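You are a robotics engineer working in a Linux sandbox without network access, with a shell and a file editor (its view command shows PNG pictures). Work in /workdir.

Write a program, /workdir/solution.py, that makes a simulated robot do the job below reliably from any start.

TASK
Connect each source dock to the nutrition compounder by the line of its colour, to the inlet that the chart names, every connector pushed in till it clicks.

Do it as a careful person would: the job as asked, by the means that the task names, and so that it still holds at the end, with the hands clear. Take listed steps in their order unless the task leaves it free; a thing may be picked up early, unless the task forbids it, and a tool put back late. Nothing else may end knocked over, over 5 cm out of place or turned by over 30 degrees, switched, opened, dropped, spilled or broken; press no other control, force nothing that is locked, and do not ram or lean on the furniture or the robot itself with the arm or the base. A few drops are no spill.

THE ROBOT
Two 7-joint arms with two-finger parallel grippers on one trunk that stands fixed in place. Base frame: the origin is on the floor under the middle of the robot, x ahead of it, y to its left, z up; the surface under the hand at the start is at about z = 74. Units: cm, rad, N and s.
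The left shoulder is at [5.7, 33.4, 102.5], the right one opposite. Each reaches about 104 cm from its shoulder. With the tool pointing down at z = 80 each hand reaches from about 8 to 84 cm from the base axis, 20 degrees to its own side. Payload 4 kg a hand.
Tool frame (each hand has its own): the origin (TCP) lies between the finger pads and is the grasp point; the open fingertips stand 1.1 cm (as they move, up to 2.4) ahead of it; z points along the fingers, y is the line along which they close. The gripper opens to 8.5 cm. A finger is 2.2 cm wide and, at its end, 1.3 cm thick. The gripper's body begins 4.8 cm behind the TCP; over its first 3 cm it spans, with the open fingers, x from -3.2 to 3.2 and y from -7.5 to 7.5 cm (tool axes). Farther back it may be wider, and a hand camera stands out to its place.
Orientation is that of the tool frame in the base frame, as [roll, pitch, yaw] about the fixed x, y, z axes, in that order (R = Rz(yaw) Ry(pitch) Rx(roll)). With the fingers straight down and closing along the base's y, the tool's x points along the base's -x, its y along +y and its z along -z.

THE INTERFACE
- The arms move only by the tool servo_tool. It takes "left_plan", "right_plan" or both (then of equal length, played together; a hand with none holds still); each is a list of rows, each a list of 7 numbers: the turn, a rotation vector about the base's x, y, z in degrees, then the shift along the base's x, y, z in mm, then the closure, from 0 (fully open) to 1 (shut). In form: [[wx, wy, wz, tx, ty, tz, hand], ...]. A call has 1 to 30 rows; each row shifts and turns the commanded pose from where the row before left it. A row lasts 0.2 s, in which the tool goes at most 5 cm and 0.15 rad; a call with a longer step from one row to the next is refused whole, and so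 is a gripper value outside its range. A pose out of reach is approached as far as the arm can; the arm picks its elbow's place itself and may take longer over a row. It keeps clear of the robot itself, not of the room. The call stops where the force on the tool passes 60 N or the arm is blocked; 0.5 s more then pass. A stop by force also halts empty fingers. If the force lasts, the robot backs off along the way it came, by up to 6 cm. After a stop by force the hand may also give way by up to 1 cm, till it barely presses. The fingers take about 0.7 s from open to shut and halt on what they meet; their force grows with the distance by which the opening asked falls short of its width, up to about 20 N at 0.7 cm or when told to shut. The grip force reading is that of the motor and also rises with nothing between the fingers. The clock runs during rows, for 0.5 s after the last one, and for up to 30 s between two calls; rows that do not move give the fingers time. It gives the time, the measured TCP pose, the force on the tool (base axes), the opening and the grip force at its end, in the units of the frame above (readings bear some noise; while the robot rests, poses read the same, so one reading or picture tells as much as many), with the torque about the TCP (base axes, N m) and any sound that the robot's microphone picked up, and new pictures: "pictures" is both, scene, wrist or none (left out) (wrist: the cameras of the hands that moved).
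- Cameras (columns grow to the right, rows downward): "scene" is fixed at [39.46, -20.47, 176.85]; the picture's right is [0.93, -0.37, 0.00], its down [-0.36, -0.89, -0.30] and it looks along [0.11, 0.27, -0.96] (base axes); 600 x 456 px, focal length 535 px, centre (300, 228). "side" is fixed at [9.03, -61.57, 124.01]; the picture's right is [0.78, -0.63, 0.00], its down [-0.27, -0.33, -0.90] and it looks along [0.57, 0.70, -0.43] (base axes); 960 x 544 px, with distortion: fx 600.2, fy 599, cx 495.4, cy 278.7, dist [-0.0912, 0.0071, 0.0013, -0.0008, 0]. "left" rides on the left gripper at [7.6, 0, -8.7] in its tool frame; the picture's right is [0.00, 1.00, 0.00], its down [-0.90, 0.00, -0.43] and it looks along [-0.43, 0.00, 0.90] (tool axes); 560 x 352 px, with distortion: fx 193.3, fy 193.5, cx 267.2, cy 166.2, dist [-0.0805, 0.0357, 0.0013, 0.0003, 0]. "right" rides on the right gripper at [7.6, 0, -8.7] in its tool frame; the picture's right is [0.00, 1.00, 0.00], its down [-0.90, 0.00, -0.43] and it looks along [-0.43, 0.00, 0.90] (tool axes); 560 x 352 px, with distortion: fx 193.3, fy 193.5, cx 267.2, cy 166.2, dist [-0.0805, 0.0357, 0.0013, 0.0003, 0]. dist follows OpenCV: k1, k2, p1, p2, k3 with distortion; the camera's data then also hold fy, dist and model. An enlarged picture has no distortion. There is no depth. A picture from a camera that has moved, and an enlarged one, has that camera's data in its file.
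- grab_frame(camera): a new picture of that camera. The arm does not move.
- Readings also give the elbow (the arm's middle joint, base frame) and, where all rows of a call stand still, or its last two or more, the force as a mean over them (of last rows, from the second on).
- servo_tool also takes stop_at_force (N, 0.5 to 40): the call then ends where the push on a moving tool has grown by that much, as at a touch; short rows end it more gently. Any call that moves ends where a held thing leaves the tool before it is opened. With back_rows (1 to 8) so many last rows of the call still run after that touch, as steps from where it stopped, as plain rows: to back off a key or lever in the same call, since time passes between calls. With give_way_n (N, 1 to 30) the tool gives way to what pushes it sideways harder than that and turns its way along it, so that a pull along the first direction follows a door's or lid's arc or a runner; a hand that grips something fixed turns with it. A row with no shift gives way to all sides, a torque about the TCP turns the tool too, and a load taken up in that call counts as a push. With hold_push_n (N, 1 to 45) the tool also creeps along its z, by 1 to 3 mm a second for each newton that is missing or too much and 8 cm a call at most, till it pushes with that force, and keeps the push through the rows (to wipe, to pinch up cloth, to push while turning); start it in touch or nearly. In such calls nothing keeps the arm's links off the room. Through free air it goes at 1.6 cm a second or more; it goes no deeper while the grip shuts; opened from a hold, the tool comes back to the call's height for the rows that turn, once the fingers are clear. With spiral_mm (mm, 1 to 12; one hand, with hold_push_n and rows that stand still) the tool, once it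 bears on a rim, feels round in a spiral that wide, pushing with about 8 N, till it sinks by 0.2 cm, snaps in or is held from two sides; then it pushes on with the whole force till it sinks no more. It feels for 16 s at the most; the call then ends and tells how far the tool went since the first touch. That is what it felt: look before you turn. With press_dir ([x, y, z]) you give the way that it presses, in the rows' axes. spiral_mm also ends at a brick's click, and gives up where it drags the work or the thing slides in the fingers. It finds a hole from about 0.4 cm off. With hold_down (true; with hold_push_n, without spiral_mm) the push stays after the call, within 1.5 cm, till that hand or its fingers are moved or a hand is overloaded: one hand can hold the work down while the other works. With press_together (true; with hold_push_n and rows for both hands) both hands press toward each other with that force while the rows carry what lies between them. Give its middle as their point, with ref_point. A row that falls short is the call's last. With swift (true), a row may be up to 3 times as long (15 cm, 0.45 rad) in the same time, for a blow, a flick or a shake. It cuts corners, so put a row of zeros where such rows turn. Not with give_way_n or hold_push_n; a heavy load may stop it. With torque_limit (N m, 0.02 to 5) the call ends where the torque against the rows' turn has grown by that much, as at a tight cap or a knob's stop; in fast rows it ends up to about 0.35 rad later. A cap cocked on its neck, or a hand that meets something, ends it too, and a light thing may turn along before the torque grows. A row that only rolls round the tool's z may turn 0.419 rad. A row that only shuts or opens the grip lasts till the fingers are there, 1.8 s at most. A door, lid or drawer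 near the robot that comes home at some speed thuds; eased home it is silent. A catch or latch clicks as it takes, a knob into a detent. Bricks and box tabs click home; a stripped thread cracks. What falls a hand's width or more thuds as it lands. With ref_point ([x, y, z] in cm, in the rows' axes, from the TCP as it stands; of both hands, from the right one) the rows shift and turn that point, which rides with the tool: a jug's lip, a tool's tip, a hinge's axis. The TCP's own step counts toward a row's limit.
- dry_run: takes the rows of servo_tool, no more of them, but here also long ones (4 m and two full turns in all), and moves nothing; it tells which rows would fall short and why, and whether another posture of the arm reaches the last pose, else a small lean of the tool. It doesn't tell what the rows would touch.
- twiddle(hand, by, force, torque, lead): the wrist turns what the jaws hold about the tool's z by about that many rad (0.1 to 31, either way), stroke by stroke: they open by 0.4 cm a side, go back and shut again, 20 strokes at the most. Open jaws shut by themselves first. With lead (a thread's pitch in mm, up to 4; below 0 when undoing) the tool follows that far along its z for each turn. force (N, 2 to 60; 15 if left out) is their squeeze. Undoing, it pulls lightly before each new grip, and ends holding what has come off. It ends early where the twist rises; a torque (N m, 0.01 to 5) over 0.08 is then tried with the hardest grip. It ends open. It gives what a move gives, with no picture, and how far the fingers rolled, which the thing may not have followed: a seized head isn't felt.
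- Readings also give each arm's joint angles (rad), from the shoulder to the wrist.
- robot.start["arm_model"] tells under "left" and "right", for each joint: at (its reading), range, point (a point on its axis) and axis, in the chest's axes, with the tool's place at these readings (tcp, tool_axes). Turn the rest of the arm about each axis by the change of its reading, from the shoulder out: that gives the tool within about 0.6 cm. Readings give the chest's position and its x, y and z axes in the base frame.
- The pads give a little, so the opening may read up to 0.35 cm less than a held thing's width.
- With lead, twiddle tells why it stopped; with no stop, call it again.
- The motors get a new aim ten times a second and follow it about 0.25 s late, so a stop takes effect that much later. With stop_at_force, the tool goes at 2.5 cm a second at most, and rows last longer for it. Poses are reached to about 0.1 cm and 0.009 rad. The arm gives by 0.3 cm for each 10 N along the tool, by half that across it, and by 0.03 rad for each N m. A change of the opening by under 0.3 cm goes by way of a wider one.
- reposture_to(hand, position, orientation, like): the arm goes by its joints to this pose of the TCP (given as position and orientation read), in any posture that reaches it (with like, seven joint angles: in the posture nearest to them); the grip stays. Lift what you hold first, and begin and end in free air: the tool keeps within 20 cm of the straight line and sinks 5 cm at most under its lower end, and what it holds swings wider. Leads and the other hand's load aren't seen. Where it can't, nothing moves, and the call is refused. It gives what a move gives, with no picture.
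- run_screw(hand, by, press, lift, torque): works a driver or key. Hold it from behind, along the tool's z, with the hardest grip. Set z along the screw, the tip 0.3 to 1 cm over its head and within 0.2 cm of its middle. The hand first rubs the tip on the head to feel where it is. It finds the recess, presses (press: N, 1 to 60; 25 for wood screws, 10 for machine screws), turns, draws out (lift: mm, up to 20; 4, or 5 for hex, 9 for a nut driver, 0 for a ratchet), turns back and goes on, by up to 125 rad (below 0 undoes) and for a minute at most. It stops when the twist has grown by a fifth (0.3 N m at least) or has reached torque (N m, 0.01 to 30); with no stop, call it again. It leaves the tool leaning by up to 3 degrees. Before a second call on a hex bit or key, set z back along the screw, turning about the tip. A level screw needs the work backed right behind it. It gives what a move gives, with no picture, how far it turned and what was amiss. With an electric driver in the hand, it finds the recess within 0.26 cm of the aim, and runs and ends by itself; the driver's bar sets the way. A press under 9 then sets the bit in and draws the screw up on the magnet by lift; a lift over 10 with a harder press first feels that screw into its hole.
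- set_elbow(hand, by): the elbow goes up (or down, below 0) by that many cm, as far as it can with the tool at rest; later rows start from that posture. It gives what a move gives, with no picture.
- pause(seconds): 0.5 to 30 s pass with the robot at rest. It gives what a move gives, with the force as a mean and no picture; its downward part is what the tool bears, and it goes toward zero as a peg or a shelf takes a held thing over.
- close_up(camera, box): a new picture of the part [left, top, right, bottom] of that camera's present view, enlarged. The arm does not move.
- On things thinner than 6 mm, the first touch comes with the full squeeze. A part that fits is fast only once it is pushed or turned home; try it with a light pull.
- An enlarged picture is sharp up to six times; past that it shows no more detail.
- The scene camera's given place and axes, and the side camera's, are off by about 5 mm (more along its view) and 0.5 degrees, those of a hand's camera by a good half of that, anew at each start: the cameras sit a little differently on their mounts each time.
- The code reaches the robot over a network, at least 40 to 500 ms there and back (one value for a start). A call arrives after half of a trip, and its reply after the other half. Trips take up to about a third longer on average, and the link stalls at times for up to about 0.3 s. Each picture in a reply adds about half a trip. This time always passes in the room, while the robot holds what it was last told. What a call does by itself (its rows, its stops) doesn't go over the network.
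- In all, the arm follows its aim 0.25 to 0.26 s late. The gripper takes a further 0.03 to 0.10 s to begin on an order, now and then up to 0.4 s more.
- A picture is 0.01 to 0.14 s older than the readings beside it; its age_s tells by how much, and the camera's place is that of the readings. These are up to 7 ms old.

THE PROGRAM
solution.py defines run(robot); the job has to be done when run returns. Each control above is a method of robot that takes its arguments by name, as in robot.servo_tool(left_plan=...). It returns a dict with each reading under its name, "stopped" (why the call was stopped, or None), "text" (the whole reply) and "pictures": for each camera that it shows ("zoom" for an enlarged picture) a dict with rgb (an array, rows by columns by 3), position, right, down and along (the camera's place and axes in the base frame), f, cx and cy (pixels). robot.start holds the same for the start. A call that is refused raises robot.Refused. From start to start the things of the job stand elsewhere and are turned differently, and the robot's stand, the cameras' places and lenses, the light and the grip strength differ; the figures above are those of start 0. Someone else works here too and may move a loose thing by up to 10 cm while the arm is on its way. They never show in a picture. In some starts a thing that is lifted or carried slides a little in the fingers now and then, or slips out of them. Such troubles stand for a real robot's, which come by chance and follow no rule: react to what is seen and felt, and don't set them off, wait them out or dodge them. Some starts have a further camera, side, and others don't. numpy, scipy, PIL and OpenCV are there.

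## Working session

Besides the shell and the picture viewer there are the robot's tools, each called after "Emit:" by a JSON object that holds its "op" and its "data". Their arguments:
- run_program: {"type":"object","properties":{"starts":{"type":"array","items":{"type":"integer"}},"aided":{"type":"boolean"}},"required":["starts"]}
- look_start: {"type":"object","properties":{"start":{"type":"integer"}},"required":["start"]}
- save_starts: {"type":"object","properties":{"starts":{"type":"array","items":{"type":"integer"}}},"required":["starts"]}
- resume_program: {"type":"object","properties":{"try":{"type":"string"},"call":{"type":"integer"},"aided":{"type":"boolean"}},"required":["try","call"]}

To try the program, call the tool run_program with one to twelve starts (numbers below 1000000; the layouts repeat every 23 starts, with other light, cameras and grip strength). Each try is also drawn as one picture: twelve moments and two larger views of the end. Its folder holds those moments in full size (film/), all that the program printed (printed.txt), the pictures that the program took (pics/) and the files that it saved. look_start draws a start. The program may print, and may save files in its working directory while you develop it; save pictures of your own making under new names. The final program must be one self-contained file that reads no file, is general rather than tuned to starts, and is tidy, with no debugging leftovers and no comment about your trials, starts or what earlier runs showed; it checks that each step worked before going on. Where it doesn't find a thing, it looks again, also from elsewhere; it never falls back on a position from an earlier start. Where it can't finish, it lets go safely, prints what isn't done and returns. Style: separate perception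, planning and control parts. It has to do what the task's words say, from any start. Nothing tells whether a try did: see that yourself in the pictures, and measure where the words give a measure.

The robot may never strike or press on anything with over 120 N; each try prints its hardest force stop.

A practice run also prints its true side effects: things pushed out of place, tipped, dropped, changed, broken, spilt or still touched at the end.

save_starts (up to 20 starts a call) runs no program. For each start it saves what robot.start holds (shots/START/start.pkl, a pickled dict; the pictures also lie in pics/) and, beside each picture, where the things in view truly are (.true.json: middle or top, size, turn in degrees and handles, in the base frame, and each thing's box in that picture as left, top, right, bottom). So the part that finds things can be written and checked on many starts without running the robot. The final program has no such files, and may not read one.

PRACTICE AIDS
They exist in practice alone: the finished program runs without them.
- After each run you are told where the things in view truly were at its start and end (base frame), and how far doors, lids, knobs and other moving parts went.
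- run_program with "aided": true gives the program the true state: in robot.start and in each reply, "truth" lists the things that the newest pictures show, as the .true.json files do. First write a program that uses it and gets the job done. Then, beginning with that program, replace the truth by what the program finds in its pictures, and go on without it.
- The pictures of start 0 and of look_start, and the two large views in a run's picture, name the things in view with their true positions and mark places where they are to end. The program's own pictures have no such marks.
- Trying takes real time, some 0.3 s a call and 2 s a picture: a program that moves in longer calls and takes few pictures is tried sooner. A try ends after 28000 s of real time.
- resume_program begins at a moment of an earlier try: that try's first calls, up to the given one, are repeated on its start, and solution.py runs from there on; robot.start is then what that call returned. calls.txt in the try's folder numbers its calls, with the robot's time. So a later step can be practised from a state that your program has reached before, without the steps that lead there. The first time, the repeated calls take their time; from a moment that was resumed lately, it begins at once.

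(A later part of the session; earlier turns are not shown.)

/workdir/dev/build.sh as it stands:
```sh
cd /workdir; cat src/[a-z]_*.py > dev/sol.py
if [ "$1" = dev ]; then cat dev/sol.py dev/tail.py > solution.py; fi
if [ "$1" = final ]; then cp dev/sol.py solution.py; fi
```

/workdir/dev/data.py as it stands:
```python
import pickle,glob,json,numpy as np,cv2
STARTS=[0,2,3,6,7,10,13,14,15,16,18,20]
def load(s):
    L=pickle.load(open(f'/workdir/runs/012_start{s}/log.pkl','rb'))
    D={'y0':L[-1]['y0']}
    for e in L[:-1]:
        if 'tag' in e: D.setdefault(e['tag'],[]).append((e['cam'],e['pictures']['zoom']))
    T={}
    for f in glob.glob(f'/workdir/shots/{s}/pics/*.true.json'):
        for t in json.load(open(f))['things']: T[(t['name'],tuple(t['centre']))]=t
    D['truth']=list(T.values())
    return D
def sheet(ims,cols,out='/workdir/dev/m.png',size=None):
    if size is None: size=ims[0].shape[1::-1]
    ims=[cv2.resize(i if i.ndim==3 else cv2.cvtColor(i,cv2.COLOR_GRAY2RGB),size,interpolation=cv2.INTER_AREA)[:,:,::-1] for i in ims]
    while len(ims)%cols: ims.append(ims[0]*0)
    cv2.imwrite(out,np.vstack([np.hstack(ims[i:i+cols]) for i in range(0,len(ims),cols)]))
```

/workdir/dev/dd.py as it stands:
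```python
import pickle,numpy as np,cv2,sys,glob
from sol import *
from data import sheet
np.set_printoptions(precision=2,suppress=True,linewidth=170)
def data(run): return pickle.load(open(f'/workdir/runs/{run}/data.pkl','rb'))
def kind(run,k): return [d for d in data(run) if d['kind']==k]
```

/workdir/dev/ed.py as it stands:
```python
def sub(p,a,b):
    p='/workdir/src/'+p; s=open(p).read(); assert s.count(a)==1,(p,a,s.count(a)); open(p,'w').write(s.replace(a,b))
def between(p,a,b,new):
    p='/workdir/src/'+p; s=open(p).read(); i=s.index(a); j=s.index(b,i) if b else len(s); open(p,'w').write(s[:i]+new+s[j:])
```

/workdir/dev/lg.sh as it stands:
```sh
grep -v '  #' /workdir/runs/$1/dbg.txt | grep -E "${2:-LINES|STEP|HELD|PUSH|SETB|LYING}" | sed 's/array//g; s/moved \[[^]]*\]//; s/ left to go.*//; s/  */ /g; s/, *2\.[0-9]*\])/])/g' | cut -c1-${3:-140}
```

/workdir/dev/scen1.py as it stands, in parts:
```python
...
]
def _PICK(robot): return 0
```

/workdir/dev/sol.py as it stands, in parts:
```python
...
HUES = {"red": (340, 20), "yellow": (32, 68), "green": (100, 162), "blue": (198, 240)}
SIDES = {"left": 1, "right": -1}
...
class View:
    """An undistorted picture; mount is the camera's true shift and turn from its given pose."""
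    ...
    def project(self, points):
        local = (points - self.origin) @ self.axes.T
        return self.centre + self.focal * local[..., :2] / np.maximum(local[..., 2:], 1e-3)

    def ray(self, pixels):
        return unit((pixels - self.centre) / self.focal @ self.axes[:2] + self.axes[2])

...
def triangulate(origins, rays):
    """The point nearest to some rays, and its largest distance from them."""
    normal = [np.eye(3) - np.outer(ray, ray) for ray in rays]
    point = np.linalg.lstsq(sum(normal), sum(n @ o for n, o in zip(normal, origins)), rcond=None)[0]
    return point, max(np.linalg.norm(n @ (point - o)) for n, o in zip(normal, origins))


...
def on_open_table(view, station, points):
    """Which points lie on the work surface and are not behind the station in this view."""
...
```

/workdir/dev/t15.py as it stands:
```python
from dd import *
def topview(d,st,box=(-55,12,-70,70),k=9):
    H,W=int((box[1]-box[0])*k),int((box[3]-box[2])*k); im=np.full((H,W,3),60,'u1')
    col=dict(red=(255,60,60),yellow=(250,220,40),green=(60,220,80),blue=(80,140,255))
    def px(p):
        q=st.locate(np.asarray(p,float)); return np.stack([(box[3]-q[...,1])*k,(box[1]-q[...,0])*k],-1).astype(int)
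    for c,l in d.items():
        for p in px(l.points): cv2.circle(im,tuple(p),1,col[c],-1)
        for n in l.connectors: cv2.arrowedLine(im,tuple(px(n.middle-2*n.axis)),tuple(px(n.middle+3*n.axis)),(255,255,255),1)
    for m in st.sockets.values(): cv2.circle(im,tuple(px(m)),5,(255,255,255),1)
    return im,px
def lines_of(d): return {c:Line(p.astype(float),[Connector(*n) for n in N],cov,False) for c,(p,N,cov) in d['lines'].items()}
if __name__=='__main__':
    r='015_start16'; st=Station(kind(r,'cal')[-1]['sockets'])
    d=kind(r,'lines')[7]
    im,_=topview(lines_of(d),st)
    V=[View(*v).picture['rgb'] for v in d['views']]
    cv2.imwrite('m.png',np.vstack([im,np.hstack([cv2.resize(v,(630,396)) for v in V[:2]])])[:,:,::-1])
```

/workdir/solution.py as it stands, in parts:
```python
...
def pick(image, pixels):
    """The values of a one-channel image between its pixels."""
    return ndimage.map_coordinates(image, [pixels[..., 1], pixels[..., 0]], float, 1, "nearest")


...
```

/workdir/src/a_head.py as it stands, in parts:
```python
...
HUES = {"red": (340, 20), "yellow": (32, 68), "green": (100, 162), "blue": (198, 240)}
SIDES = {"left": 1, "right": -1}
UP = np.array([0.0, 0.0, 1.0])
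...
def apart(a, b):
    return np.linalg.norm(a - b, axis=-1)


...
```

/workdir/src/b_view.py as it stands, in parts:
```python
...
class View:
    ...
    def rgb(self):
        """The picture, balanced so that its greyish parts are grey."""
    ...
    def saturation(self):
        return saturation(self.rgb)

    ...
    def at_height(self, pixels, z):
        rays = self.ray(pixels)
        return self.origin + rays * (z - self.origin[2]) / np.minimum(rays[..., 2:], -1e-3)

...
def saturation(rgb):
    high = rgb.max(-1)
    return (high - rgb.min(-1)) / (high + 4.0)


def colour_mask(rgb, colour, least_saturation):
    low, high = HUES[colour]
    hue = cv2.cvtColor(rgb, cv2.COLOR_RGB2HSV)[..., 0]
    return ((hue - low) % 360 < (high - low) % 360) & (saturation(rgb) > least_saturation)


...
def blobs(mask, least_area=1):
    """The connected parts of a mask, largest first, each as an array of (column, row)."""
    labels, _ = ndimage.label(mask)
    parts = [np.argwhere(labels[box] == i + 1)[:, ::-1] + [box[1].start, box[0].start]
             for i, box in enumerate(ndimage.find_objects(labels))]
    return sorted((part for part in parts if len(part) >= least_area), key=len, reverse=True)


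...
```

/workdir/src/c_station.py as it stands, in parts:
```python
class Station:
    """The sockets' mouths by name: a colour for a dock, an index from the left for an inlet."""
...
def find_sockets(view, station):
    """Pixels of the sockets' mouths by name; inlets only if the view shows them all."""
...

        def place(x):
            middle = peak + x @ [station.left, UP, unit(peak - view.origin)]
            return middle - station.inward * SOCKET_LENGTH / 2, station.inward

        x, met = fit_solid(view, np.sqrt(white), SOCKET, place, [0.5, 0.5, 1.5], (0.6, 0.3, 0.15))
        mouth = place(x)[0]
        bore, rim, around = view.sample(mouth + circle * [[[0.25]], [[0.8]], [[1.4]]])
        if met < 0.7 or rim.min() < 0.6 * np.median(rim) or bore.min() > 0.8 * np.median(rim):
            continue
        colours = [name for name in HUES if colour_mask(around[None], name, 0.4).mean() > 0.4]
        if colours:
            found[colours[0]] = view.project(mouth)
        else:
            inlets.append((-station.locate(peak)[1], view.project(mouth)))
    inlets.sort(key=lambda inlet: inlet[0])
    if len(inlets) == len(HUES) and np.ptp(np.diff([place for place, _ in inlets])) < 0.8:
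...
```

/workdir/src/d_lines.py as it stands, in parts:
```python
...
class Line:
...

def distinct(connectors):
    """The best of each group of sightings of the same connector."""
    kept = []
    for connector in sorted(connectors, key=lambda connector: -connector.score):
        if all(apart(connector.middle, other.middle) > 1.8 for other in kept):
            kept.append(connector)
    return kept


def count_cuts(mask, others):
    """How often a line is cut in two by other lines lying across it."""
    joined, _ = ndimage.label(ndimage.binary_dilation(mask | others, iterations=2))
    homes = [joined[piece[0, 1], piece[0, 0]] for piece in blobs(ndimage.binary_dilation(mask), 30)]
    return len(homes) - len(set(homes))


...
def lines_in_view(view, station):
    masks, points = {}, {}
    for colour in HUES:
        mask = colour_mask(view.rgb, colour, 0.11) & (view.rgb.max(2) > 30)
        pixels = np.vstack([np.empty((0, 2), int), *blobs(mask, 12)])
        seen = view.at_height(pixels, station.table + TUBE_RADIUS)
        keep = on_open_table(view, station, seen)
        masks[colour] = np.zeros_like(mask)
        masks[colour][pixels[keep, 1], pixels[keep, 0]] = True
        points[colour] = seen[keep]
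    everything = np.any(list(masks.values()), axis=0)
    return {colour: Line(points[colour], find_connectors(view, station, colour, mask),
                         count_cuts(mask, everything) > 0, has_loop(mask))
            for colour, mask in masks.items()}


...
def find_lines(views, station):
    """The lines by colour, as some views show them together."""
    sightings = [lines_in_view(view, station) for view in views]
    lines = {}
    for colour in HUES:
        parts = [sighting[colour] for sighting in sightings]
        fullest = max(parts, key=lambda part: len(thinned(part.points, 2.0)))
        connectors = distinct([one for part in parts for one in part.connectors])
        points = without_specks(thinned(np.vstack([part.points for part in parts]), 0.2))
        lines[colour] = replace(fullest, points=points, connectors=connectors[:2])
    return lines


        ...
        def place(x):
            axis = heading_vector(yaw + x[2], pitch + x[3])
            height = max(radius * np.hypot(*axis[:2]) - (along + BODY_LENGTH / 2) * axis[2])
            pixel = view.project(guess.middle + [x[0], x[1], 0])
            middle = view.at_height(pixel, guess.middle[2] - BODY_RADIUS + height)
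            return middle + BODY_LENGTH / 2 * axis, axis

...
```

```bash
cd /workdir/dev; cp sol.py sol_old.py; cat > e1.py <<'E'
from ed import *
C='c_station.py'
between(C,'def measure_station','def glyph_shape','''def adjust(sightings):
    """The sockets' mouths and camera mounts that best explain some sightings, each of them
    (view, name, pixel), and by how many pixels each is missed; None if there are too few."""
    names, guess = [*HUES, *range(len(HUES))], []
    for name in names:
        sights = [(view.origin, view.ray(pixel)) for view, seen, pixel in sightings if seen == name]
        if len(sights) < 3:
            return None
        guess.append(triangulate(*zip(*sights))[0])
    views = {view for view, _, _ in sightings}
    if any(sum(view.hand == hand for view in views) < 4 for hand in SIDES):
        return None
    spread = np.tile([0.25, 0.25, 0.45, 0.005, 0.005, 0.005], len(SIDES))

    def unpack(x):
        mounts = dict(zip(SIDES, (x[:len(spread)] * spread).reshape(-1, 6)))
        return dict(zip(names, x[len(spread):].reshape(-1, 3))), mounts

    def misses(x):
        mouths, mounts = unpack(x)
        mounted = {view: View(view.picture, view.hand, mounts[view.hand]) for view in views}
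        return np.array([mounted[view].project(mouths[name]) - at for view, name, at in sightings])

    x = least_squares(lambda x: np.append(0.4 * x[:len(spread)], misses(x)),
                      np.append(0 * spread, guess), loss="soft_l1", f_scale=0.3).x
    return *unpack(x), np.linalg.norm(misses(x), axis=1)


def measure_station(views, rough):
    """The exact station and both camera mounts, without the sightings that don't fit; or None."""
    sightings = [(view, *seen) for view in views for seen in find_sockets(view, rough).items()]
    while result := adjust(sightings):
        mouths, mounts, misses = result
        if misses.max() < 2.0:
            station = Station(mouths)
            return (station, mounts) if station.unevenness < 0.3 else None
        del sightings[misses.argmax()]
    return None


''')
E
python3 e1.py; cd ..; sh dev/build.sh; cd dev; cat > t29.py <<'E'
from dd import *
import sol,sol_old,time
rng=np.random.default_rng(0)
def truth(y0): return {'yellow':y0+25.5,'red':y0+17,'green':y0-17,'blue':y0-25.5,0:y0+6.6,1:y0+2.2,2:y0-2.2,3:y0-6.6}
r='020_start30'; d=kind(r,'cal')[-1]; T={n:np.array([70.97,y,79.]) for n,y in truth(-5).items()}
ims=[]
for k in range(4):
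    sh=rng.normal(0,.4,3); rough=Station({n:p+sh+rng.normal(0,.15,3) for n,p in d['rough'].items()}); V=[]
    for p,h,_ in d['views']:
        p=dict(p); p['rgb']=np.clip(p['rgb']+rng.normal(0,2,p['rgb'].shape),0,255).astype('u1'); V.append(View(p,h))
    if k==2: continue
    for mod in (sol_old,sol):
        t=time.time(); res=mod.measure_station(V,rough)
        print(k,mod.__name__,'%.1fs'%(time.time()-t),res and (np.abs([res[0].sockets[n]-T[n] for n in T]).max(0),'%.2f'%res[0].unevenness,res[1]))
    if k==0: print(np.sort(adjust([(v,*s) for v in V for s in find_sockets(v,rough).items()])[2])[-10:])
    if k in (1,3):
        v=V[0 if k==1 else 8]; im=v.picture['rgb'].copy()
        for n,p in find_sockets(v,rough).items(): cv2.drawMarker(im,tuple(np.round(p).astype(int)),(255,0,255),cv2.MARKER_CROSS,12)
        ims.append(im)
sheet(ims,2)
E
python3 t29.py
```

```text
0 sol_old 6.8s (array([0.09, 0.07, 0.11]), '0.09', {'left': array([ 0.08, -0.2 , -0.24, -0.  , -0.  ,  0.  ]), 'right': array([ 0.  ,  0.48, -0.03,  0.  , -0.  , -0.  ])})
0 sol 6.8s (array([0.09, 0.07, 0.11]), '0.09', {'left': array([ 0.08, -0.2 , -0.24, -0.  , -0.  ,  0.  ]), 'right': array([ 0.  ,  0.48, -0.03,  0.  , -0.  , -0.  ])})
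[0.28 0.28 0.28 0.29 0.3  0.3  0.31 0.33 0.36 0.41]
1 sol_old 6.9s (array([0.36, 0.11, 0.13]), '0.24', {'left': array([ 0.25, -0.14, -0.27, -0.01,  0.01,  0.01]), 'right': array([-0.04,  0.48,  0.06,  0.  , -0.  , -0.  ])})
1 sol 7.0s (array([0.1 , 0.08, 0.12]), '0.10', {'left': array([ 0.09, -0.18, -0.25, -0.  , -0.  ,  0.  ]), 'right': array([-0.  ,  0.48, -0.04,  0.  , -0.  , -0.  ])})
3 sol_old 7.3s (array([0.13, 0.1 , 0.14]), '0.15', {'left': array([ 0.13, -0.2 , -0.18, -0.  ,  0.  ,  0.  ]), 'right': array([-0.1 ,  0.48, -0.1 ,  0.  , -0.01, -0.  ])})
3 sol 7.6s (array([0.09, 0.08, 0.12]), '0.09', {'left': array([ 0.08, -0.2 , -0.23, -0.  , -0.  ,  0.  ]), 'right': array([ 0.01,  0.48, -0.03,  0.  , -0.  , -0.  ])})
```

View /workdir/dev/m.png

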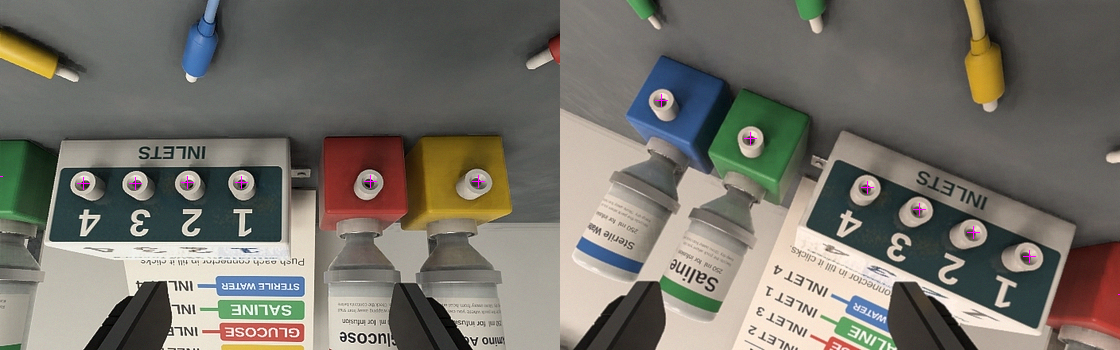

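```bash
cd /workdir/dev; cat > e1.py <<'E'
from ed import *
C='c_station.py'
sub(C,'rim.min() < 0.6 * np.median(rim)','rim.min() <= 0.6 * np.median(rim)')
sub(C,'misses.max() < 2.0','misses.max() < 1.5')
E
python3 e1.py; cd ..; sh dev/build.sh; awk '$1>515 && $1<632' runs/019_start30/dbg.txt | grep -E "LINES|STEP|SETB" | cut -c1-220; awk '$1>520 && $1<556' runs/019_start30/dbg.txt | grep "#" | cut -c1-110
```

```text
 528.6 SETBACK the right hand was stopped: the held thing left the tool
 540.2 LINES 2.2s r[(-4, -2, 10), (-24, 21, 80)] y[(-22, 52, 20), (-25, 61, 10)] g*[] b[(-26, -61, -10), (-23, -50, -20)]
 540.2 STEP 1.3s ('Shift', 'red', 'right') (array([ -6.79, -38.7 ,   2.35]), array([-41.  ,  12.  ,   2.75]), False)
 554.1 LINES 0.6s r[] y[] g[] b[]
 554.1 SETBACK the red line is no longer where it was
 563.6 LINES 2.3s r[(-4, -2, 10), (-4, 0, 10)] y[(-23, 50, 20), (-25, 62, 10)] g*[] b[(-26, -61, -10), (-24, -50, -20)]
 563.6 STEP 0.6s ('Shift', 'red', 'left') (array([-24.08,  21.45,   2.35]), array([-39.03,  27.13,   2.75]), False)
 577.5 LINES 0.6s r[(-24, 22, 80)] y[] g[] b[]
 577.5 SETBACK the red line is no longer where it was
 586.8 LINES 2.5s r[(-4, -2, 10), (-24, 21, 80)] y[(-25, 62, 10), (-23, 50, 20)] g*[] b[(-26, -61, -10), (-24, -50, -20)]
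 586.8 STEP 0.7s ('Shift', 'red', 'left') (array([-24.25,   2.57,   2.35]), array([-39.03,  27.13,   2.75]), False)
 602.6 LINES 0.6s r[] y[] g*[] b[]
 630.5 LINES 2.6s r[(-21, 22, 10), (-23, 34, 0)] y[(-25, 62, 10), (-23, 50, 20)] g[] b[(-26, -61, -10), (-24, -50, -20)]
 630.5 STEP 0.2s ('Plug', 'red', 'right') (array([-19.79,  22.05,   0.75]), 2)
 522.9   #249 servo r 12 [55.48, -6.46, 83.33] F [-0.1, -0.4, -0.2] o 1.46 q [ 0.16  0.8  -0.7   1.69  1.03  0
 522.9   #250 zoom {'camera': 'right', 'box': [205, 160, 329, 239]}
 528.6   #251 servo r 14 [65.63, -7.28, 82.22] F [-0.8, -0.4, -0.4] o 0.01 q [ 0.12  0.96 -0.7   1.36  0.98  0
 530.0   #252 servo r 1 [65.63, -7.28, 82.22] F [0.1, 0.0, -0.4] o 2.7 q [ 0.12  0.96 -0.7   1.36  0.98  0.9  
 532.3   #253 servo r 7 [50.84, -7.09, 104.01] F [-0.1, 0.0, -0.6] o 2.7 q [ 0.03  0.49 -0.95  1.5   0.69  1.2
 535.3   #254 repos l 0 [33.01, 32.03, 114.02] F [-0.4, -0.4, -0.7] o 2.76 q [-1.5   0.48 -2.18  1.7   0.46  1
 540.2   #255 repos r 0 [32.98, -32.01, 114.02] F [1.2, -0.7, -0.6] o 2.7 q [-1.56  0.44 -2.17  1.7   0.42  1.
 540.2   #256 zoom {'camera': 'left', 'box': [0, 0, 358, 225]}
 540.2   #257 zoom {'camera': 'left', 'box': [201, 0, 560, 225]}
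 540.2   #258 zoom {'camera': 'right', 'box': [0, 0, 358, 225]}
 540.2   #259 zoom {'camera': 'right', 'box': [201, 0, 560, 225]}
 548.2   #260 repos l 0 [30.0, 59.96, 109.98] F [-1.0, -0.1, 0.1] o 2.76 q [-1.91  0.87 -2.16  1.75  0.9   1.6
 551.9   #261 repos r 0 [50.82, -43.74, 104.02] F [-0.6, -0.4, 0.0] o 2.7 q [-0.87  0.6  -1.12  1.38  0.53  1.
 554.1   #262 servo r 7 [64.03, -43.71, 87.38] F [-1.0, -0.4, 0.0] o 1.69 q [-0.57  0.98 -0.89  1.18  0.74  1.
 554.1   #263 zoom {'camera': 'right', 'box': [126, 57, 406, 233]}
```

View /workdir/runs/019_start30/film.png

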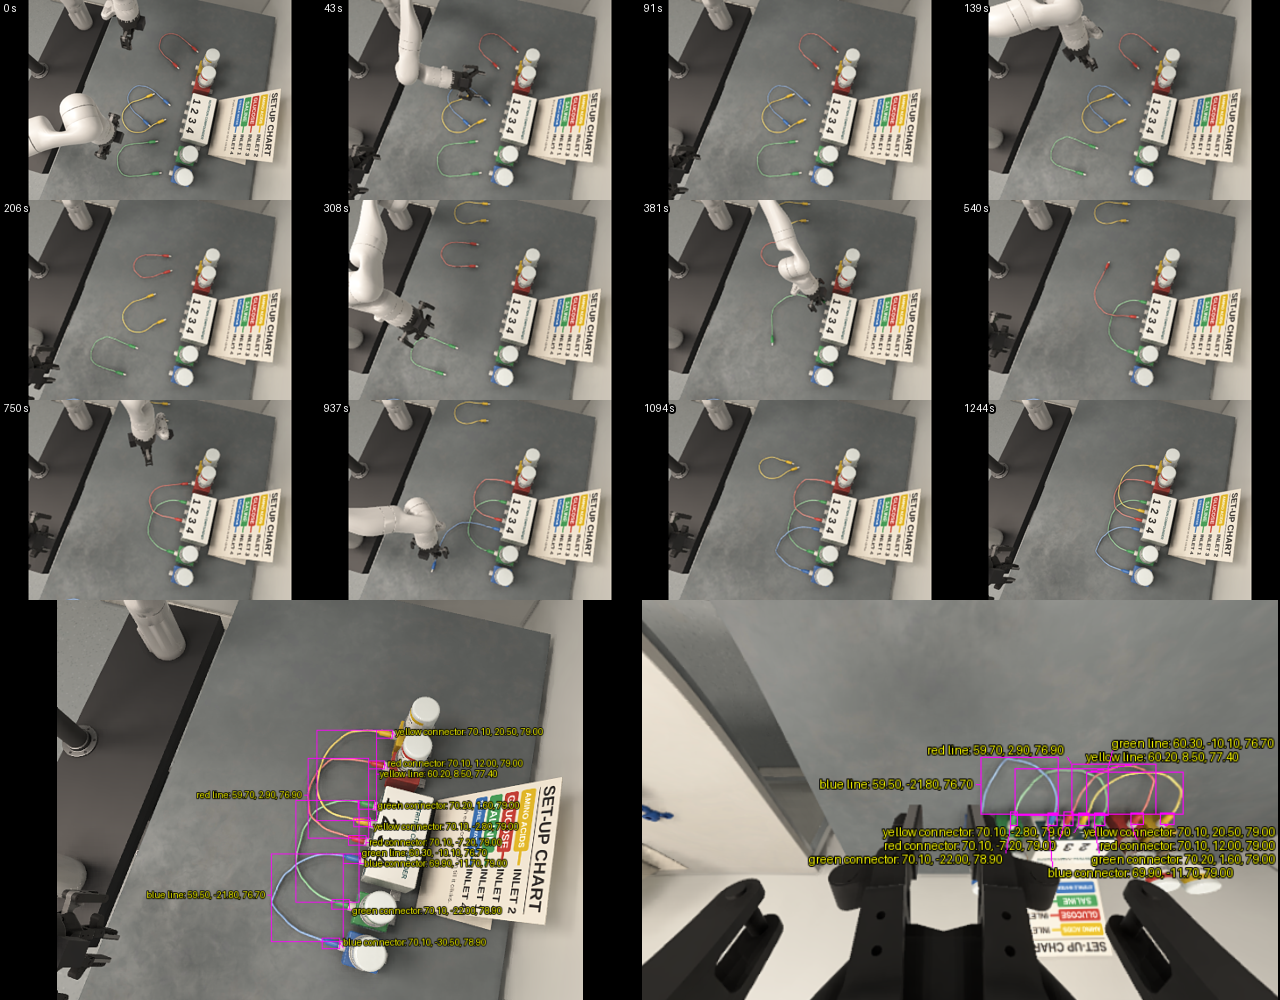

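```bash
cd /workdir/dev; cat > t30.py <<'E'
from dd import *
ims=[]
for r in sys.argv[1:]:
    D=data(r); st=Station([d for d in D if d['kind']=='cal'][-1]['sockets']); A={c:[] for c in HUES}; worst=[]
    for d in D:
        if d['kind']!='lines' or 'step' not in d: continue
        for v in d['views']:
            V=View(*v)
            for c in HUES:
                mask=colour_mask(V.rgb,c,0.11)&(V.rgb.max(2)>30)
                for b in blobs(mask,12):
                    P=V.at_height(b,st.table+.25); k=on_open_table(V,st,P)
                    if k.sum()<12: continue
                    s=np.percentile(V.saturation[b[k,1],b[k,0]],95); A[c].append((s,k.sum()))
                    worst.append((s-k.sum()/4000,s,k.sum(),c,V,b[k]))
    for c in HUES:
        a=np.array(A[c]); print(r,c,'hist',np.histogram(a[:,0],[0,.13,.15,.17,.2,.25,.3,.4,1])[0],'pix',np.histogram(a[:,0],[0,.13,.15,.17,.2,.25,.3,.4,1],weights=a[:,1])[0].astype(int))
    for _,s,n,c,V,b in sorted([w for w in worst if w[1]<.2],key=lambda w:w[0])[:3]:
        im=V.rgb.astype('u1').copy(); lo,hi=b.min(0)-6,b.max(0)+6; cv2.rectangle(im,tuple(lo),tuple(hi),(255,0,255),1); cv2.putText(im,'%s %.2f %d'%(c,s,n),(5,20),0,.7,(255,0,255),2); ims.append(im)
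sheet(ims,3,size=(500,314))
E
python3 t30.py 020_start30 015_start16 017_start0 017_start4
```

```text
020_start30 red hist [10 18  1  0  0  7 58 31] pix [  173   339    16     0     0  2148 28464 39788]
020_start30 yellow hist [ 1  0  0  0  0  0  9 51] pix [   12     0     0     0     0     0  4966 93788]
020_start30 green hist [ 0  1  1 43  5  0  0 50] pix [    0    31   367 11762  2383     0     0 52652]
020_start30 blue hist [ 0  0  0  0  5  3  0 44] pix [    0     0     0     0  2381  1925     0 54365]
015_start16 red hist [ 0  0  0  1  3  0 12 69] pix [    0     0     0    24    74     0  5202 31351]
015_start16 yellow hist [ 1  1  1  1  0  0  0 33] pix [   20    20    12    40     0     0     0 44460]
015_start16 green hist [ 4  2  5  3  1  0  0 50] pix [   75    60  1331   775   328     0     0 39026]
015_start16 blue hist [ 0  0  1  0  1  4  0 51] pix [    0     0    12     0   159   671     0 33473]
017_start0 red hist [ 0  0  0  0  0  0  0 25] pix [    0     0     0     0     0     0     0 38514]
017_start0 yellow hist [ 0  0  0  0  0  0  0 16] pix [    0     0     0     0     0     0     0 33249]
017_start0 green hist [ 0  0  0  0  0  0  0 28] pix [    0     0     0     0     0     0     0 31432]
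017_start0 blue hist [ 0  0  0  0  0  0  1 20] pix [    0     0     0     0     0     0   176 32415]
017_start4 red hist [ 0  0  0  0  0  0  0 35] pix [    0     0     0     0     0     0     0 39116]
017_start4 yellow hist [ 0  8  0  0  0  0  0 14] pix [    0   192     0     0     0     0     0 41844]
017_start4 green hist [ 0  0  0  0  0  0  2 22] pix [    0     0     0     0     0     0  1591 29068]
017_start4 blue hist [ 0  0  0  0  0  1  0 17] pix [    0     0     0     0     0   450     0 28487]
```

View /workdir/dev/m.png

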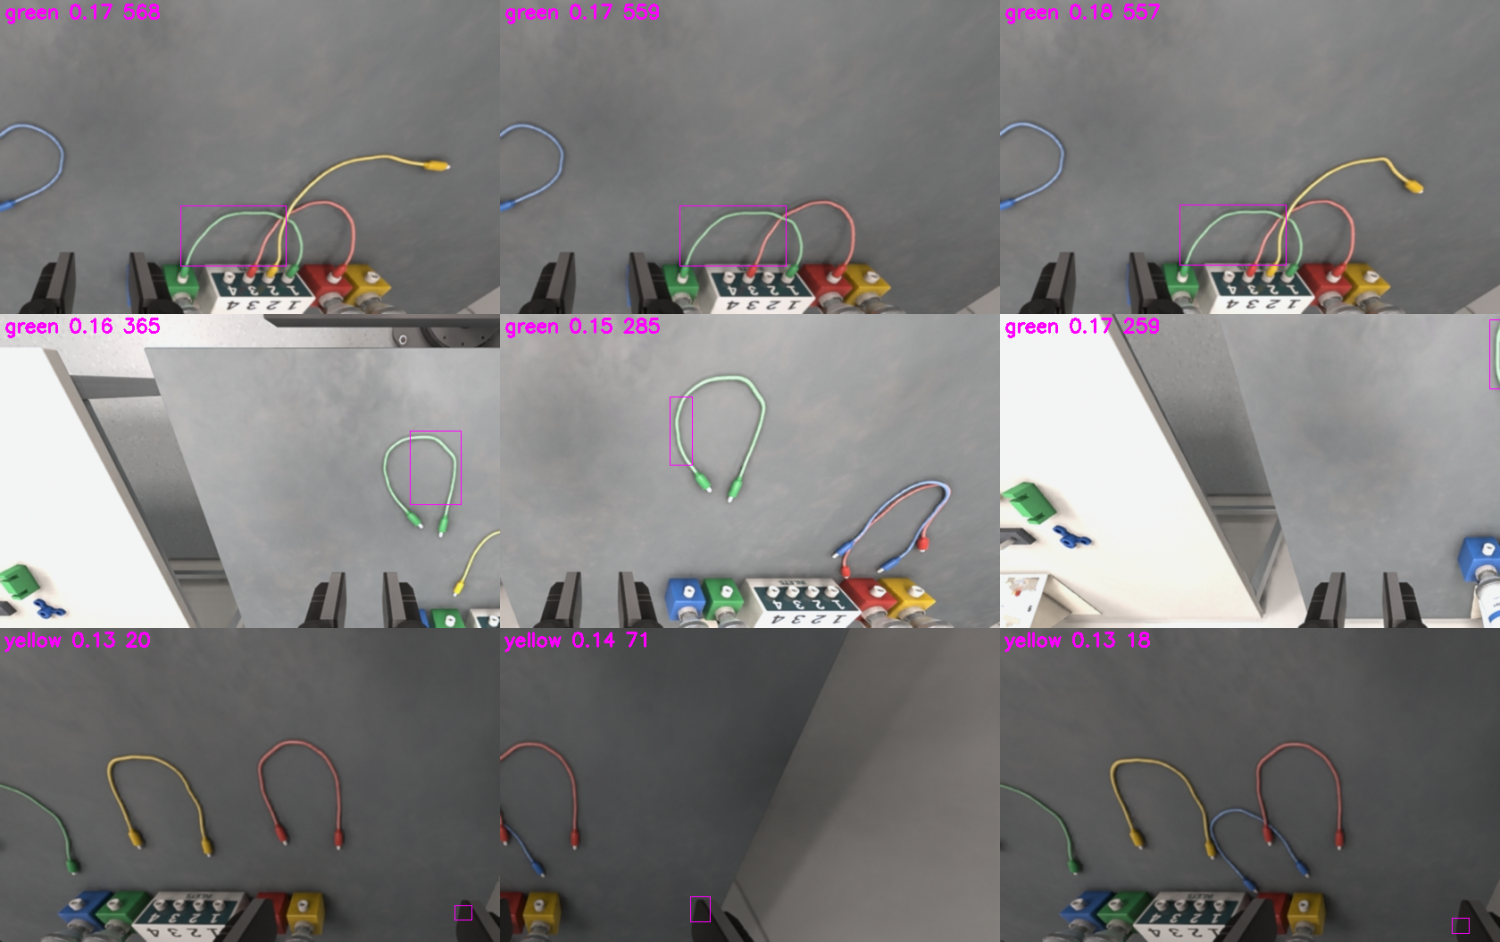

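```bash
cd /workdir/dev; cat > e1.py <<'E'
from ed import *
D='d_lines.py'
sub('a_head.py','SIDES = {','TUBE_SATURATION = {"red": 0.2, "yellow": 0.2, "green": 0.13, "blue": 0.16}     # at the least\nSIDES = {')
sub(D,'''        pixels = np.vstack([np.empty((0, 2), int), *blobs(mask, 12)])
''','''        pieces = [piece for piece in blobs(mask, 12)
                  if np.percentile(pick(view.saturation, piece), 95) > TUBE_SATURATION[colour]]
        pixels = np.vstack([np.empty((0, 2), int), *pieces])
''')
between(D,'def distinct(','def count_cuts','''def distinct(connectors_by_view):
    """The best sighting of each connector, best first; views may differ a little on its place."""
    sightings = [(view, one) for view, seen in enumerate(connectors_by_view) for one in seen]
    kept = []
    for view, one in sorted(sightings, key=lambda sighting: -sighting[1].score):
        if all(apart(one.middle, other.middle) > (1.8 if view == at else 4) for at, other in kept):
            kept.append((view, one))
    return [one for _, one in kept]


''')
sub(D,'distinct([one for part in parts for one in part.connectors])','distinct([part.connectors for part in parts])')
E
python3 e1.py; cd ..; sh dev/build.sh dev; cd dev; python3 - <<'E'
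from t15 import *
for r in ['020_start30','015_start16','017_start4']:
    D=data(r); st=Station([d for d in D if d['kind']=='cal'][-1]['sockets']); o=[]
    for d in D:
        if d['kind']=='lines' and 'step' in d:
            L=find_lines([View(*v) for v in d['views']],st); O=lines_of(d)
            for c in HUES:
                if len(L[c].connectors)!=len(O[c].connectors) or abs(len(L[c].points)-len(O[c].points))>.1*len(O[c].points): o.append('%d%s:%d>%d,%d>%d'%(d['t'],c[0],len(O[c].connectors),len(L[c].connectors),len(O[c].points),len(L[c].points)))
    print(r,*o)
E
cd ..; sed -i 's/return 0$/return 1/' dev/scen1.py; cat dev/scen1.py dev/faults.py >> solution.py
```

```text
020_start30
015_start16
017_start4
```

Emit:
{"op": "run_program", "data": {"starts": [47,56], "aided": true}}

```text
start 47: the program ran to its end; ended at 936 s after 567 calls; force stops 0; side effects: none; picture: runs/021_start47/film.png
truly, at the start (base frame, cm): yellow line middle [50.8, -12.3, 74.3]; yellow connector middle [61.8, -4.6, 74.7], turned -85.0 degrees; yellow connector middle [62.5, -18.6, 74.7], turned -88.0 degrees; red line middle [50.5, 37.4, 74.3]; red connector middle [63.7, 38.6, 74.7], turned -117.0 degrees; red connector middle [57.4, 26.1, 74.7], turned -117.0 degrees; green line middle [50.6, -13.8, 74.5]; green connector middle [63.8, -13.5, 74.7], turned -121.0 degrees; green connector middle [56.7, -25.6, 74.7], turned -121.0 degrees; blue line middle [53.3, 18.9, 74.3]; blue connector middle [66.5, 18.1, 74.7], turned -125.0 degrees; blue connector middle [58.5, 6.7, 74.7], turned -125.0 degrees; glucose bottle middle [76.3, 17.0, 87.9], turned -90.0 degrees; amino acid bottle middle [76.3, 25.5, 87.9], turned -90.0 degrees; saline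 bottle middle [76.3, -17.0, 87.9], turned -90.0 degrees; sterile water bottle middle [76.3, -25.5, 87.9], turned -90.0 degrees
truly, at the end (base frame, cm): yellow line middle [60.0, 14.4, 77.4]; yellow connector middle [70.1, 25.5, 79.0], turned -90.0 degrees; yellow connector middle [69.9, 2.3, 79.0], turned -92.0 degrees; red line middle [59.7, 7.3, 76.5]; red connector middle [70.1, 17.0, 79.0], turned -90.0 degrees; red connector middle [70.2, -2.2, 79.0], turned -90.0 degrees; green line middle [60.2, -5.1, 76.9]; green connector middle [70.1, 6.6, 79.0], turned -90.0 degrees; green connector middle [70.1, -17.0, 79.0], turned -90.0 degrees; blue line middle [59.5, -16.0, 76.8]; blue connector middle [70.1, -6.6, 78.9], turned -90.0 degrees; blue connector middle [70.1, -25.5, 79.0], turned -90.0 degrees
Setback: the green connector is no longer where it was.
Setback: the fingers shut to 0.00 cm on what should be 0.5 cm wide.
Setback: the left hand was stopped: stopped in row 9 (left hand): the force on the tool changed by as much as was asked; the commanded pose now lies on the row's line, as far along as the tool got.
Setback: the blue connector did not click.
All eight connectors have clicked in.

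start 56: the program ran to its end; ended at 1162 s after 670 calls; force stops 0; side effects: none; picture: runs/021_start56/film.png
truly, at the start (base frame, cm): yellow line middle [51.9, -17.6, 74.3]; yellow connector middle [65.1, -15.4, 74.7], turned -112.0 degrees; yellow connector middle [59.7, -28.3, 74.7], turned -112.0 degrees; red line middle [54.2, 15.3, 74.3]; red connector middle [60.2, 27.2, 74.7], turned -59.0 degrees; red connector middle [67.5, 15.2, 74.7], turned -59.0 degrees; green line middle [49.3, -33.4, 74.4]; green connector middle [56.0, -22.1, 74.8], turned -63.0 degrees; green connector middle [62.7, -34.4, 74.7], turned -63.0 degrees; blue line middle [48.7, 0.0, 74.3]; blue connector middle [61.5, 3.6, 74.7], turned -106.0 degrees; blue connector middle [57.7, -9.8, 74.7], turned -106.0 degrees; glucose bottle middle [76.3, 7.0, 87.9], turned -90.0 degrees; amino acid bottle middle [76.3, 15.5, 87.9], turned -90.0 degrees; saline bottle middle [76.2, -27.0, 87.9], turned -90.0 degrees
truly, at the end (base frame, cm): yellow line middle [60.1, 4.7, 77.5]; yellow connector middle [70.1, 15.5, 79.0], turned -90.0 degrees; yellow connector middle [70.0, -7.8, 79.0], turned -92.0 degrees; red line middle [59.5, -2.6, 76.9]; red connector middle [70.1, 7.0, 79.0], turned -90.0 degrees; red connector middle [70.1, -12.2, 79.0], turned -90.0 degrees; green line middle [60.2, -15.2, 76.8]; green connector middle [70.1, -3.4, 79.0], turned -89.0 degrees; green connector middle [70.1, -27.0, 79.0], turned -90.0 degrees; blue line middle [59.6, -25.9, 76.5]; blue connector middle [70.1, -16.6, 79.0], turned -90.0 degrees; blue connector middle [70.1, -35.5, 78.9], turned -90.0 degrees
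Setback: the red connector is no longer where it was.
Setback: the fingers shut to 0.00 cm on what should be 0.5 cm wide.
Setback: the fingers shut to 0.00 cm on what should be 0.5 cm wide.
Setback: the fingers shut to 0.00 cm on what should be 0.5 cm wide.
Setback: the fingers shut to 0.00 cm on what should be 1.5 cm wide.
Setback: the blue connector did not click.
All eight connectors have clicked in.
```

```bash
cd /workdir; sh dev/lg.sh 021_start47 'STEP|SETB|PUSH|FAULT|GAP' 150 | awk '$1>230'; echo; sh dev/lg.sh 021_start56 'STEP|SETB|PUSH|FAULT|GAP' 150 | awk '$1>230'
```

```text
 243.8 STEP 0.3s ('Plug', 'red', 'right') (([-19.05, 21.58, 0.75]), 2)
 266.9 FAULT aim [0, 0, 0.5]
 286.4 PUSH [ 0.47 15.4 ] snaps 0 grip 29.8
 300.6 PUSH [ 0.32 10. ] snaps 1 grip 29.6
 310.9 STEP 0.1s ('Plug', 'red', 'left') (([-19.96, 21.7 , 0.75]), 'red')
 348.7 PUSH [0.01 7.1 ] snaps 2 grip 30.4
 356.7 FAULT 
 356.7 STEP 0.2s ('Plug', 'green', 'left') (([-24.42, -16.44, 0.75]), 0)
 369.0 SETBACK the green connector is no longer where it was
 380.0 STEP 0.2s ('Plug', 'green', 'left') (([-19.58, -22.44, 0.75]), 0)
 404.1 FAULT aim [0, 0.6, 0]
 428.5 PUSH [-0.11 9.98] snaps 3 grip 29.7
 439.6 STEP 0.1s ('Plug', 'green', 'right') (([-21.22, -18.22, 0.75]), 'green')
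 478.2 PUSH [0.24 8.9 ] snaps 4 grip 29.9
 485.8 STEP 0.2s ('Plug', 'yellow', 'left') (([-35.11, 40.94, 0.75]), 1)
 515.5 FAULT aim [0, 0, -0.9]
 528.9 PUSH [ 1.15 12.6 ] snaps 4 grip 30.2
 553.0 PUSH [0.01 8.9 ] snaps 5 grip 29.8
 567.2 STEP 0.1s ('Plug', 'yellow', 'left') (([-20.75, 26.51, 0.75]), 'yellow')
 587.4 FAULT aim [0, 0, 1.3]
 611.3 PUSH [ 0.02 15.1 ] snaps 5 grip 29.4
 616.3 SETBACK the fingers shut to 0.00 cm on what should be 0.5 cm wide
 629.6 GAP red red -0.06
 629.6 GAP 1 yellow -0.14
 629.6 GAP yellow yellow None
 629.6 GAP 0 green -0.02
 640.6 GAP 2 red -0.06
 640.6 GAP green green 0.12
 640.6 GAP 3 blue None
 640.6 GAP blue blue None
 648.1 STEP 0.4s ('Shift', 'yellow', 'left') (([-14.54, 17.23]), ([-22. , 20.21]), True)
 669.0 SETBACK the left hand was stopped: stopped in row 9 (left hand): the force on the tool changed by as much as was asked; the commanded pose now 
 682.8 STEP 0.1s ('Plug', 'yellow', 'left') (([-14.28, 22.95, 0.75]), 'yellow')
 721.3 PUSH [0. 9.4] snaps 6 grip 29.6
 728.8 STEP 0.3s ('Plug', 'blue', 'right') (([-21.64, -51.27, 0.75]), 3)
 750.5 FAULT push ends at 0.75
 759.5 PUSH [0.69 3. ] snaps 6 grip 29.3
 775.4 PUSH [ 0.27 10.8 ] snaps 7 grip 29.4
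 784.8 STEP 0.1s ('Plug', 'blue', 'right') (([-23.96, -28.74, 0.75]), 'blue')
 809.3 FAULT push ends at 0.75
 819.5 PUSH [0.74 4.5 ] snaps 7 grip 30.4
 823.6 FAULT push ends at 1.0
 830.2 PUSH [0.91 9.1 ] snaps 7 grip 29.9
 830.2 SETBACK the blue connector did not click
 849.4 GAP red red -0.06
 849.4 GAP 1 yellow 0.04
 849.4 GAP yellow yellow -0.1
 849.4 GAP 0 green -0.04
 860.2 GAP 2 red -0.08
 860.2 GAP green green 0.08
 860.2 GAP 3 blue 0.06
 860.2 GAP blue blue None
 867.8 STEP 0.1s ('Plug', 'blue', 'right') (([ -7.09, -28.48, 0.75]), 'blue')
 904.6 PUSH [0.14 8.2 ] snaps 8 grip 29.2
 921.1 GAP red red -0.08
 921.1 GAP 1 yellow 0.04
 921.1 GAP yellow yellow -0.1
 921.1 GAP 0 green -0.04
 932.8 GAP 2 red -0.08
 932.8 GAP green green 0.08
 932.8 GAP 3 blue 0.06
 932.8 GAP blue blue 0.06

 235.7 STEP 0.3s ('Plug', 'green', 'right') (([-30.07, -15.41, 0.75]), 0)
 256.6 FAULT aim [0, 0, 0.5]
 267.4 PUSH [1.23 9.6 ] snaps 0 grip 20.5
 288.5 PUSH [0.13 9.1 ] snaps 1 grip 20.9
 298.8 STEP 0.1s ('Plug', 'green', 'right') (([-17.64, -17.39, 0.75]), 'green')
 317.4 FAULT aim [0, 0.6, 0]
 329.2 PUSH [ 1.23 13.7 ] snaps 1 grip 21.2
 350.7 PUSH [0.1 8.5] snaps 2 grip 20.6
 357.7 FAULT 
 357.7 STEP 0.3s ('Plug', 'red', 'right') (([-28. , 27.65, 0.75]), 2)
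 371.0 SETBACK the red connector is no longer where it was
 382.4 STEP 0.3s ('Plug', 'red', 'right') (([-22.85, 21.35, 0.75]), 2)
 404.9 FAULT aim [0, 0, -0.9]
 415.7 PUSH [ 1.28 11.8 ] snaps 2 grip 20.6
 439.0 PUSH [0.08 8.2 ] snaps 3 grip 20.8
 448.6 STEP 0.2s ('Plug', 'red', 'left') (([-20.34, 20.98, 0.75]), 'red')
 469.9 FAULT aim [0, 0, 1.3]
 492.8 PUSH [-0.05 15.5 ] snaps 3 grip 20.6
 498.3 SETBACK the fingers shut to 0.00 cm on what should be 0.5 cm wide
 513.7 GAP red red None
 513.7 GAP 1 yellow None
 513.7 GAP yellow yellow None
 513.7 GAP 0 green -0.04
 524.8 GAP 2 red -0.04
 524.8 GAP green green 0.04
 524.8 GAP 3 blue None
 524.8 GAP blue blue None
 531.5 STEP 0.2s ('Shift', 'red', 'left') (([-6.18, 15.18]), ([-22. , 15.81]), True)
 568.5 STEP 0.2s ('Plug', 'red', 'left') (([-19.85, 21.13, 0.75]), 'red')
 612.7 PUSH [0.01 8.9 ] snaps 4 grip 20.9
 620.9 STEP 0.2s ('Plug', 'yellow', 'left') (([-18.98, 51.68, 0.75]), 1)
 663.1 PUSH [0.03 9.6 ] snaps 5 grip 20.9
 673.8 STEP 0.1s ('Plug', 'yellow', 'left') (([-20.64, 25.5 , 0.75]), 'yellow')
 697.8 FAULT push ends at 0.75
 705.8 PUSH [0.65 3.8 ] snaps 5 grip 21.3
 709.8 SETBACK the fingers shut to 0.00 cm on what should be 0.5 cm wide
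 724.6 GAP red red -0.16
 724.6 GAP 1 yellow -0.14
 724.6 GAP yellow yellow 0.78
 724.6 GAP 0 green -0.06
 736.8 GAP 2 red -0.06
 736.8 GAP green green 0.04
 736.8 GAP 3 blue None
 736.8 GAP blue blue None
 743.4 STEP 0.0s ('Reseat', 'yellow', 'left') (([-0.77, 25.43, 5.06]), 'yellow')
 760.0 SETBACK the fingers shut to 0.00 cm on what should be 0.5 cm wide
 775.5 GAP red red -0.14
 775.5 GAP 1 yellow -0.12
 775.5 GAP yellow yellow 0.8
 775.5 GAP 0 green -0.02
 786.8 GAP 2 red -0.08
 786.8 GAP green green 0.02
 786.8 GAP 3 blue None
 786.8 GAP blue blue None
 792.4 STEP 0.1s ('Reseat', 'yellow', 'left') (([-0.79, 25.43, 5.06]), 'yellow')
 806.0 SETBACK the fingers shut to 0.00 cm on what should be 1.5 cm wide
 821.5 GAP red red -0.12
 821.5 GAP 1 yellow -0.12
 821.5 GAP yellow yellow None
 821.5 GAP 0 green -0.02
 832.5 GAP 2 red -0.04
 832.5 GAP green green 0.04
 832.5 GAP 3 blue None
 832.5 GAP blue blue None
 835.4 STEP 0.4s ('Shift', 'yellow', 'left') (([-12.63, 20.08]), ([-22. , 20.2 ]), True)
 882.0 STEP 0.1s ('Plug', 'yellow', 'left') (([-21.51, 22.25, 0.75]), 'yellow')
 921.1 PUSH [0.16 8.2 ] snaps 6 grip 21.0
 929.1 STEP 0.2s ('Plug', 'blue', 'right') (([-21.48, -51.55, 0.75]), 3)
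 950.9 FAULT push ends at 0.75
 958.9 PUSH [0.69 3.5 ] snaps 6 grip 20.9
 961.9 FAULT push ends at 1.0
 968.6 PUSH [0.93 8.4 ] snaps 6 grip 21.1
 968.6 SETBACK the blue connector did not click
 988.3 GAP red red -0.12
 988.3 GAP 1 yellow 0.0
 988.3 GAP yellow yellow -0.14
 988.3 GAP 0 green -0.04
1000.0 GAP 2 red -0.08
1000.0 GAP green green 0.02
1000.0 GAP 3 blue None
1000.0 GAP blue blue None
1006.6 STEP 0.7s ('Shift', 'blue', 'right') (([-26.82, -9.7 ]), ([-41. , -51. ]), False)
1047.3 STEP 0.2s ('Plug', 'blue', 'right') (([-21.92, -50.31, 0.75]), 3)
1086.9 PUSH [0.18 9.4 ] snaps 7 grip 21.3
1094.0 STEP 0.1s ('Plug', 'blue', 'right') (([-24.56, -30.87, 0.75]), 'blue')
1132.8 PUSH [0.2 8.7] snaps 8 grip 21.0
1147.8 GAP red red -0.1
1147.8 GAP 1 yellow 0.0
1147.8 GAP yellow yellow -0.14
1147.8 GAP 0 green -0.02
1159.1 GAP 2 red -0.08
1159.1 GAP green green 0.02
1159.1 GAP 3 blue -0.02
1159.1 GAP blue blue 0.14
```

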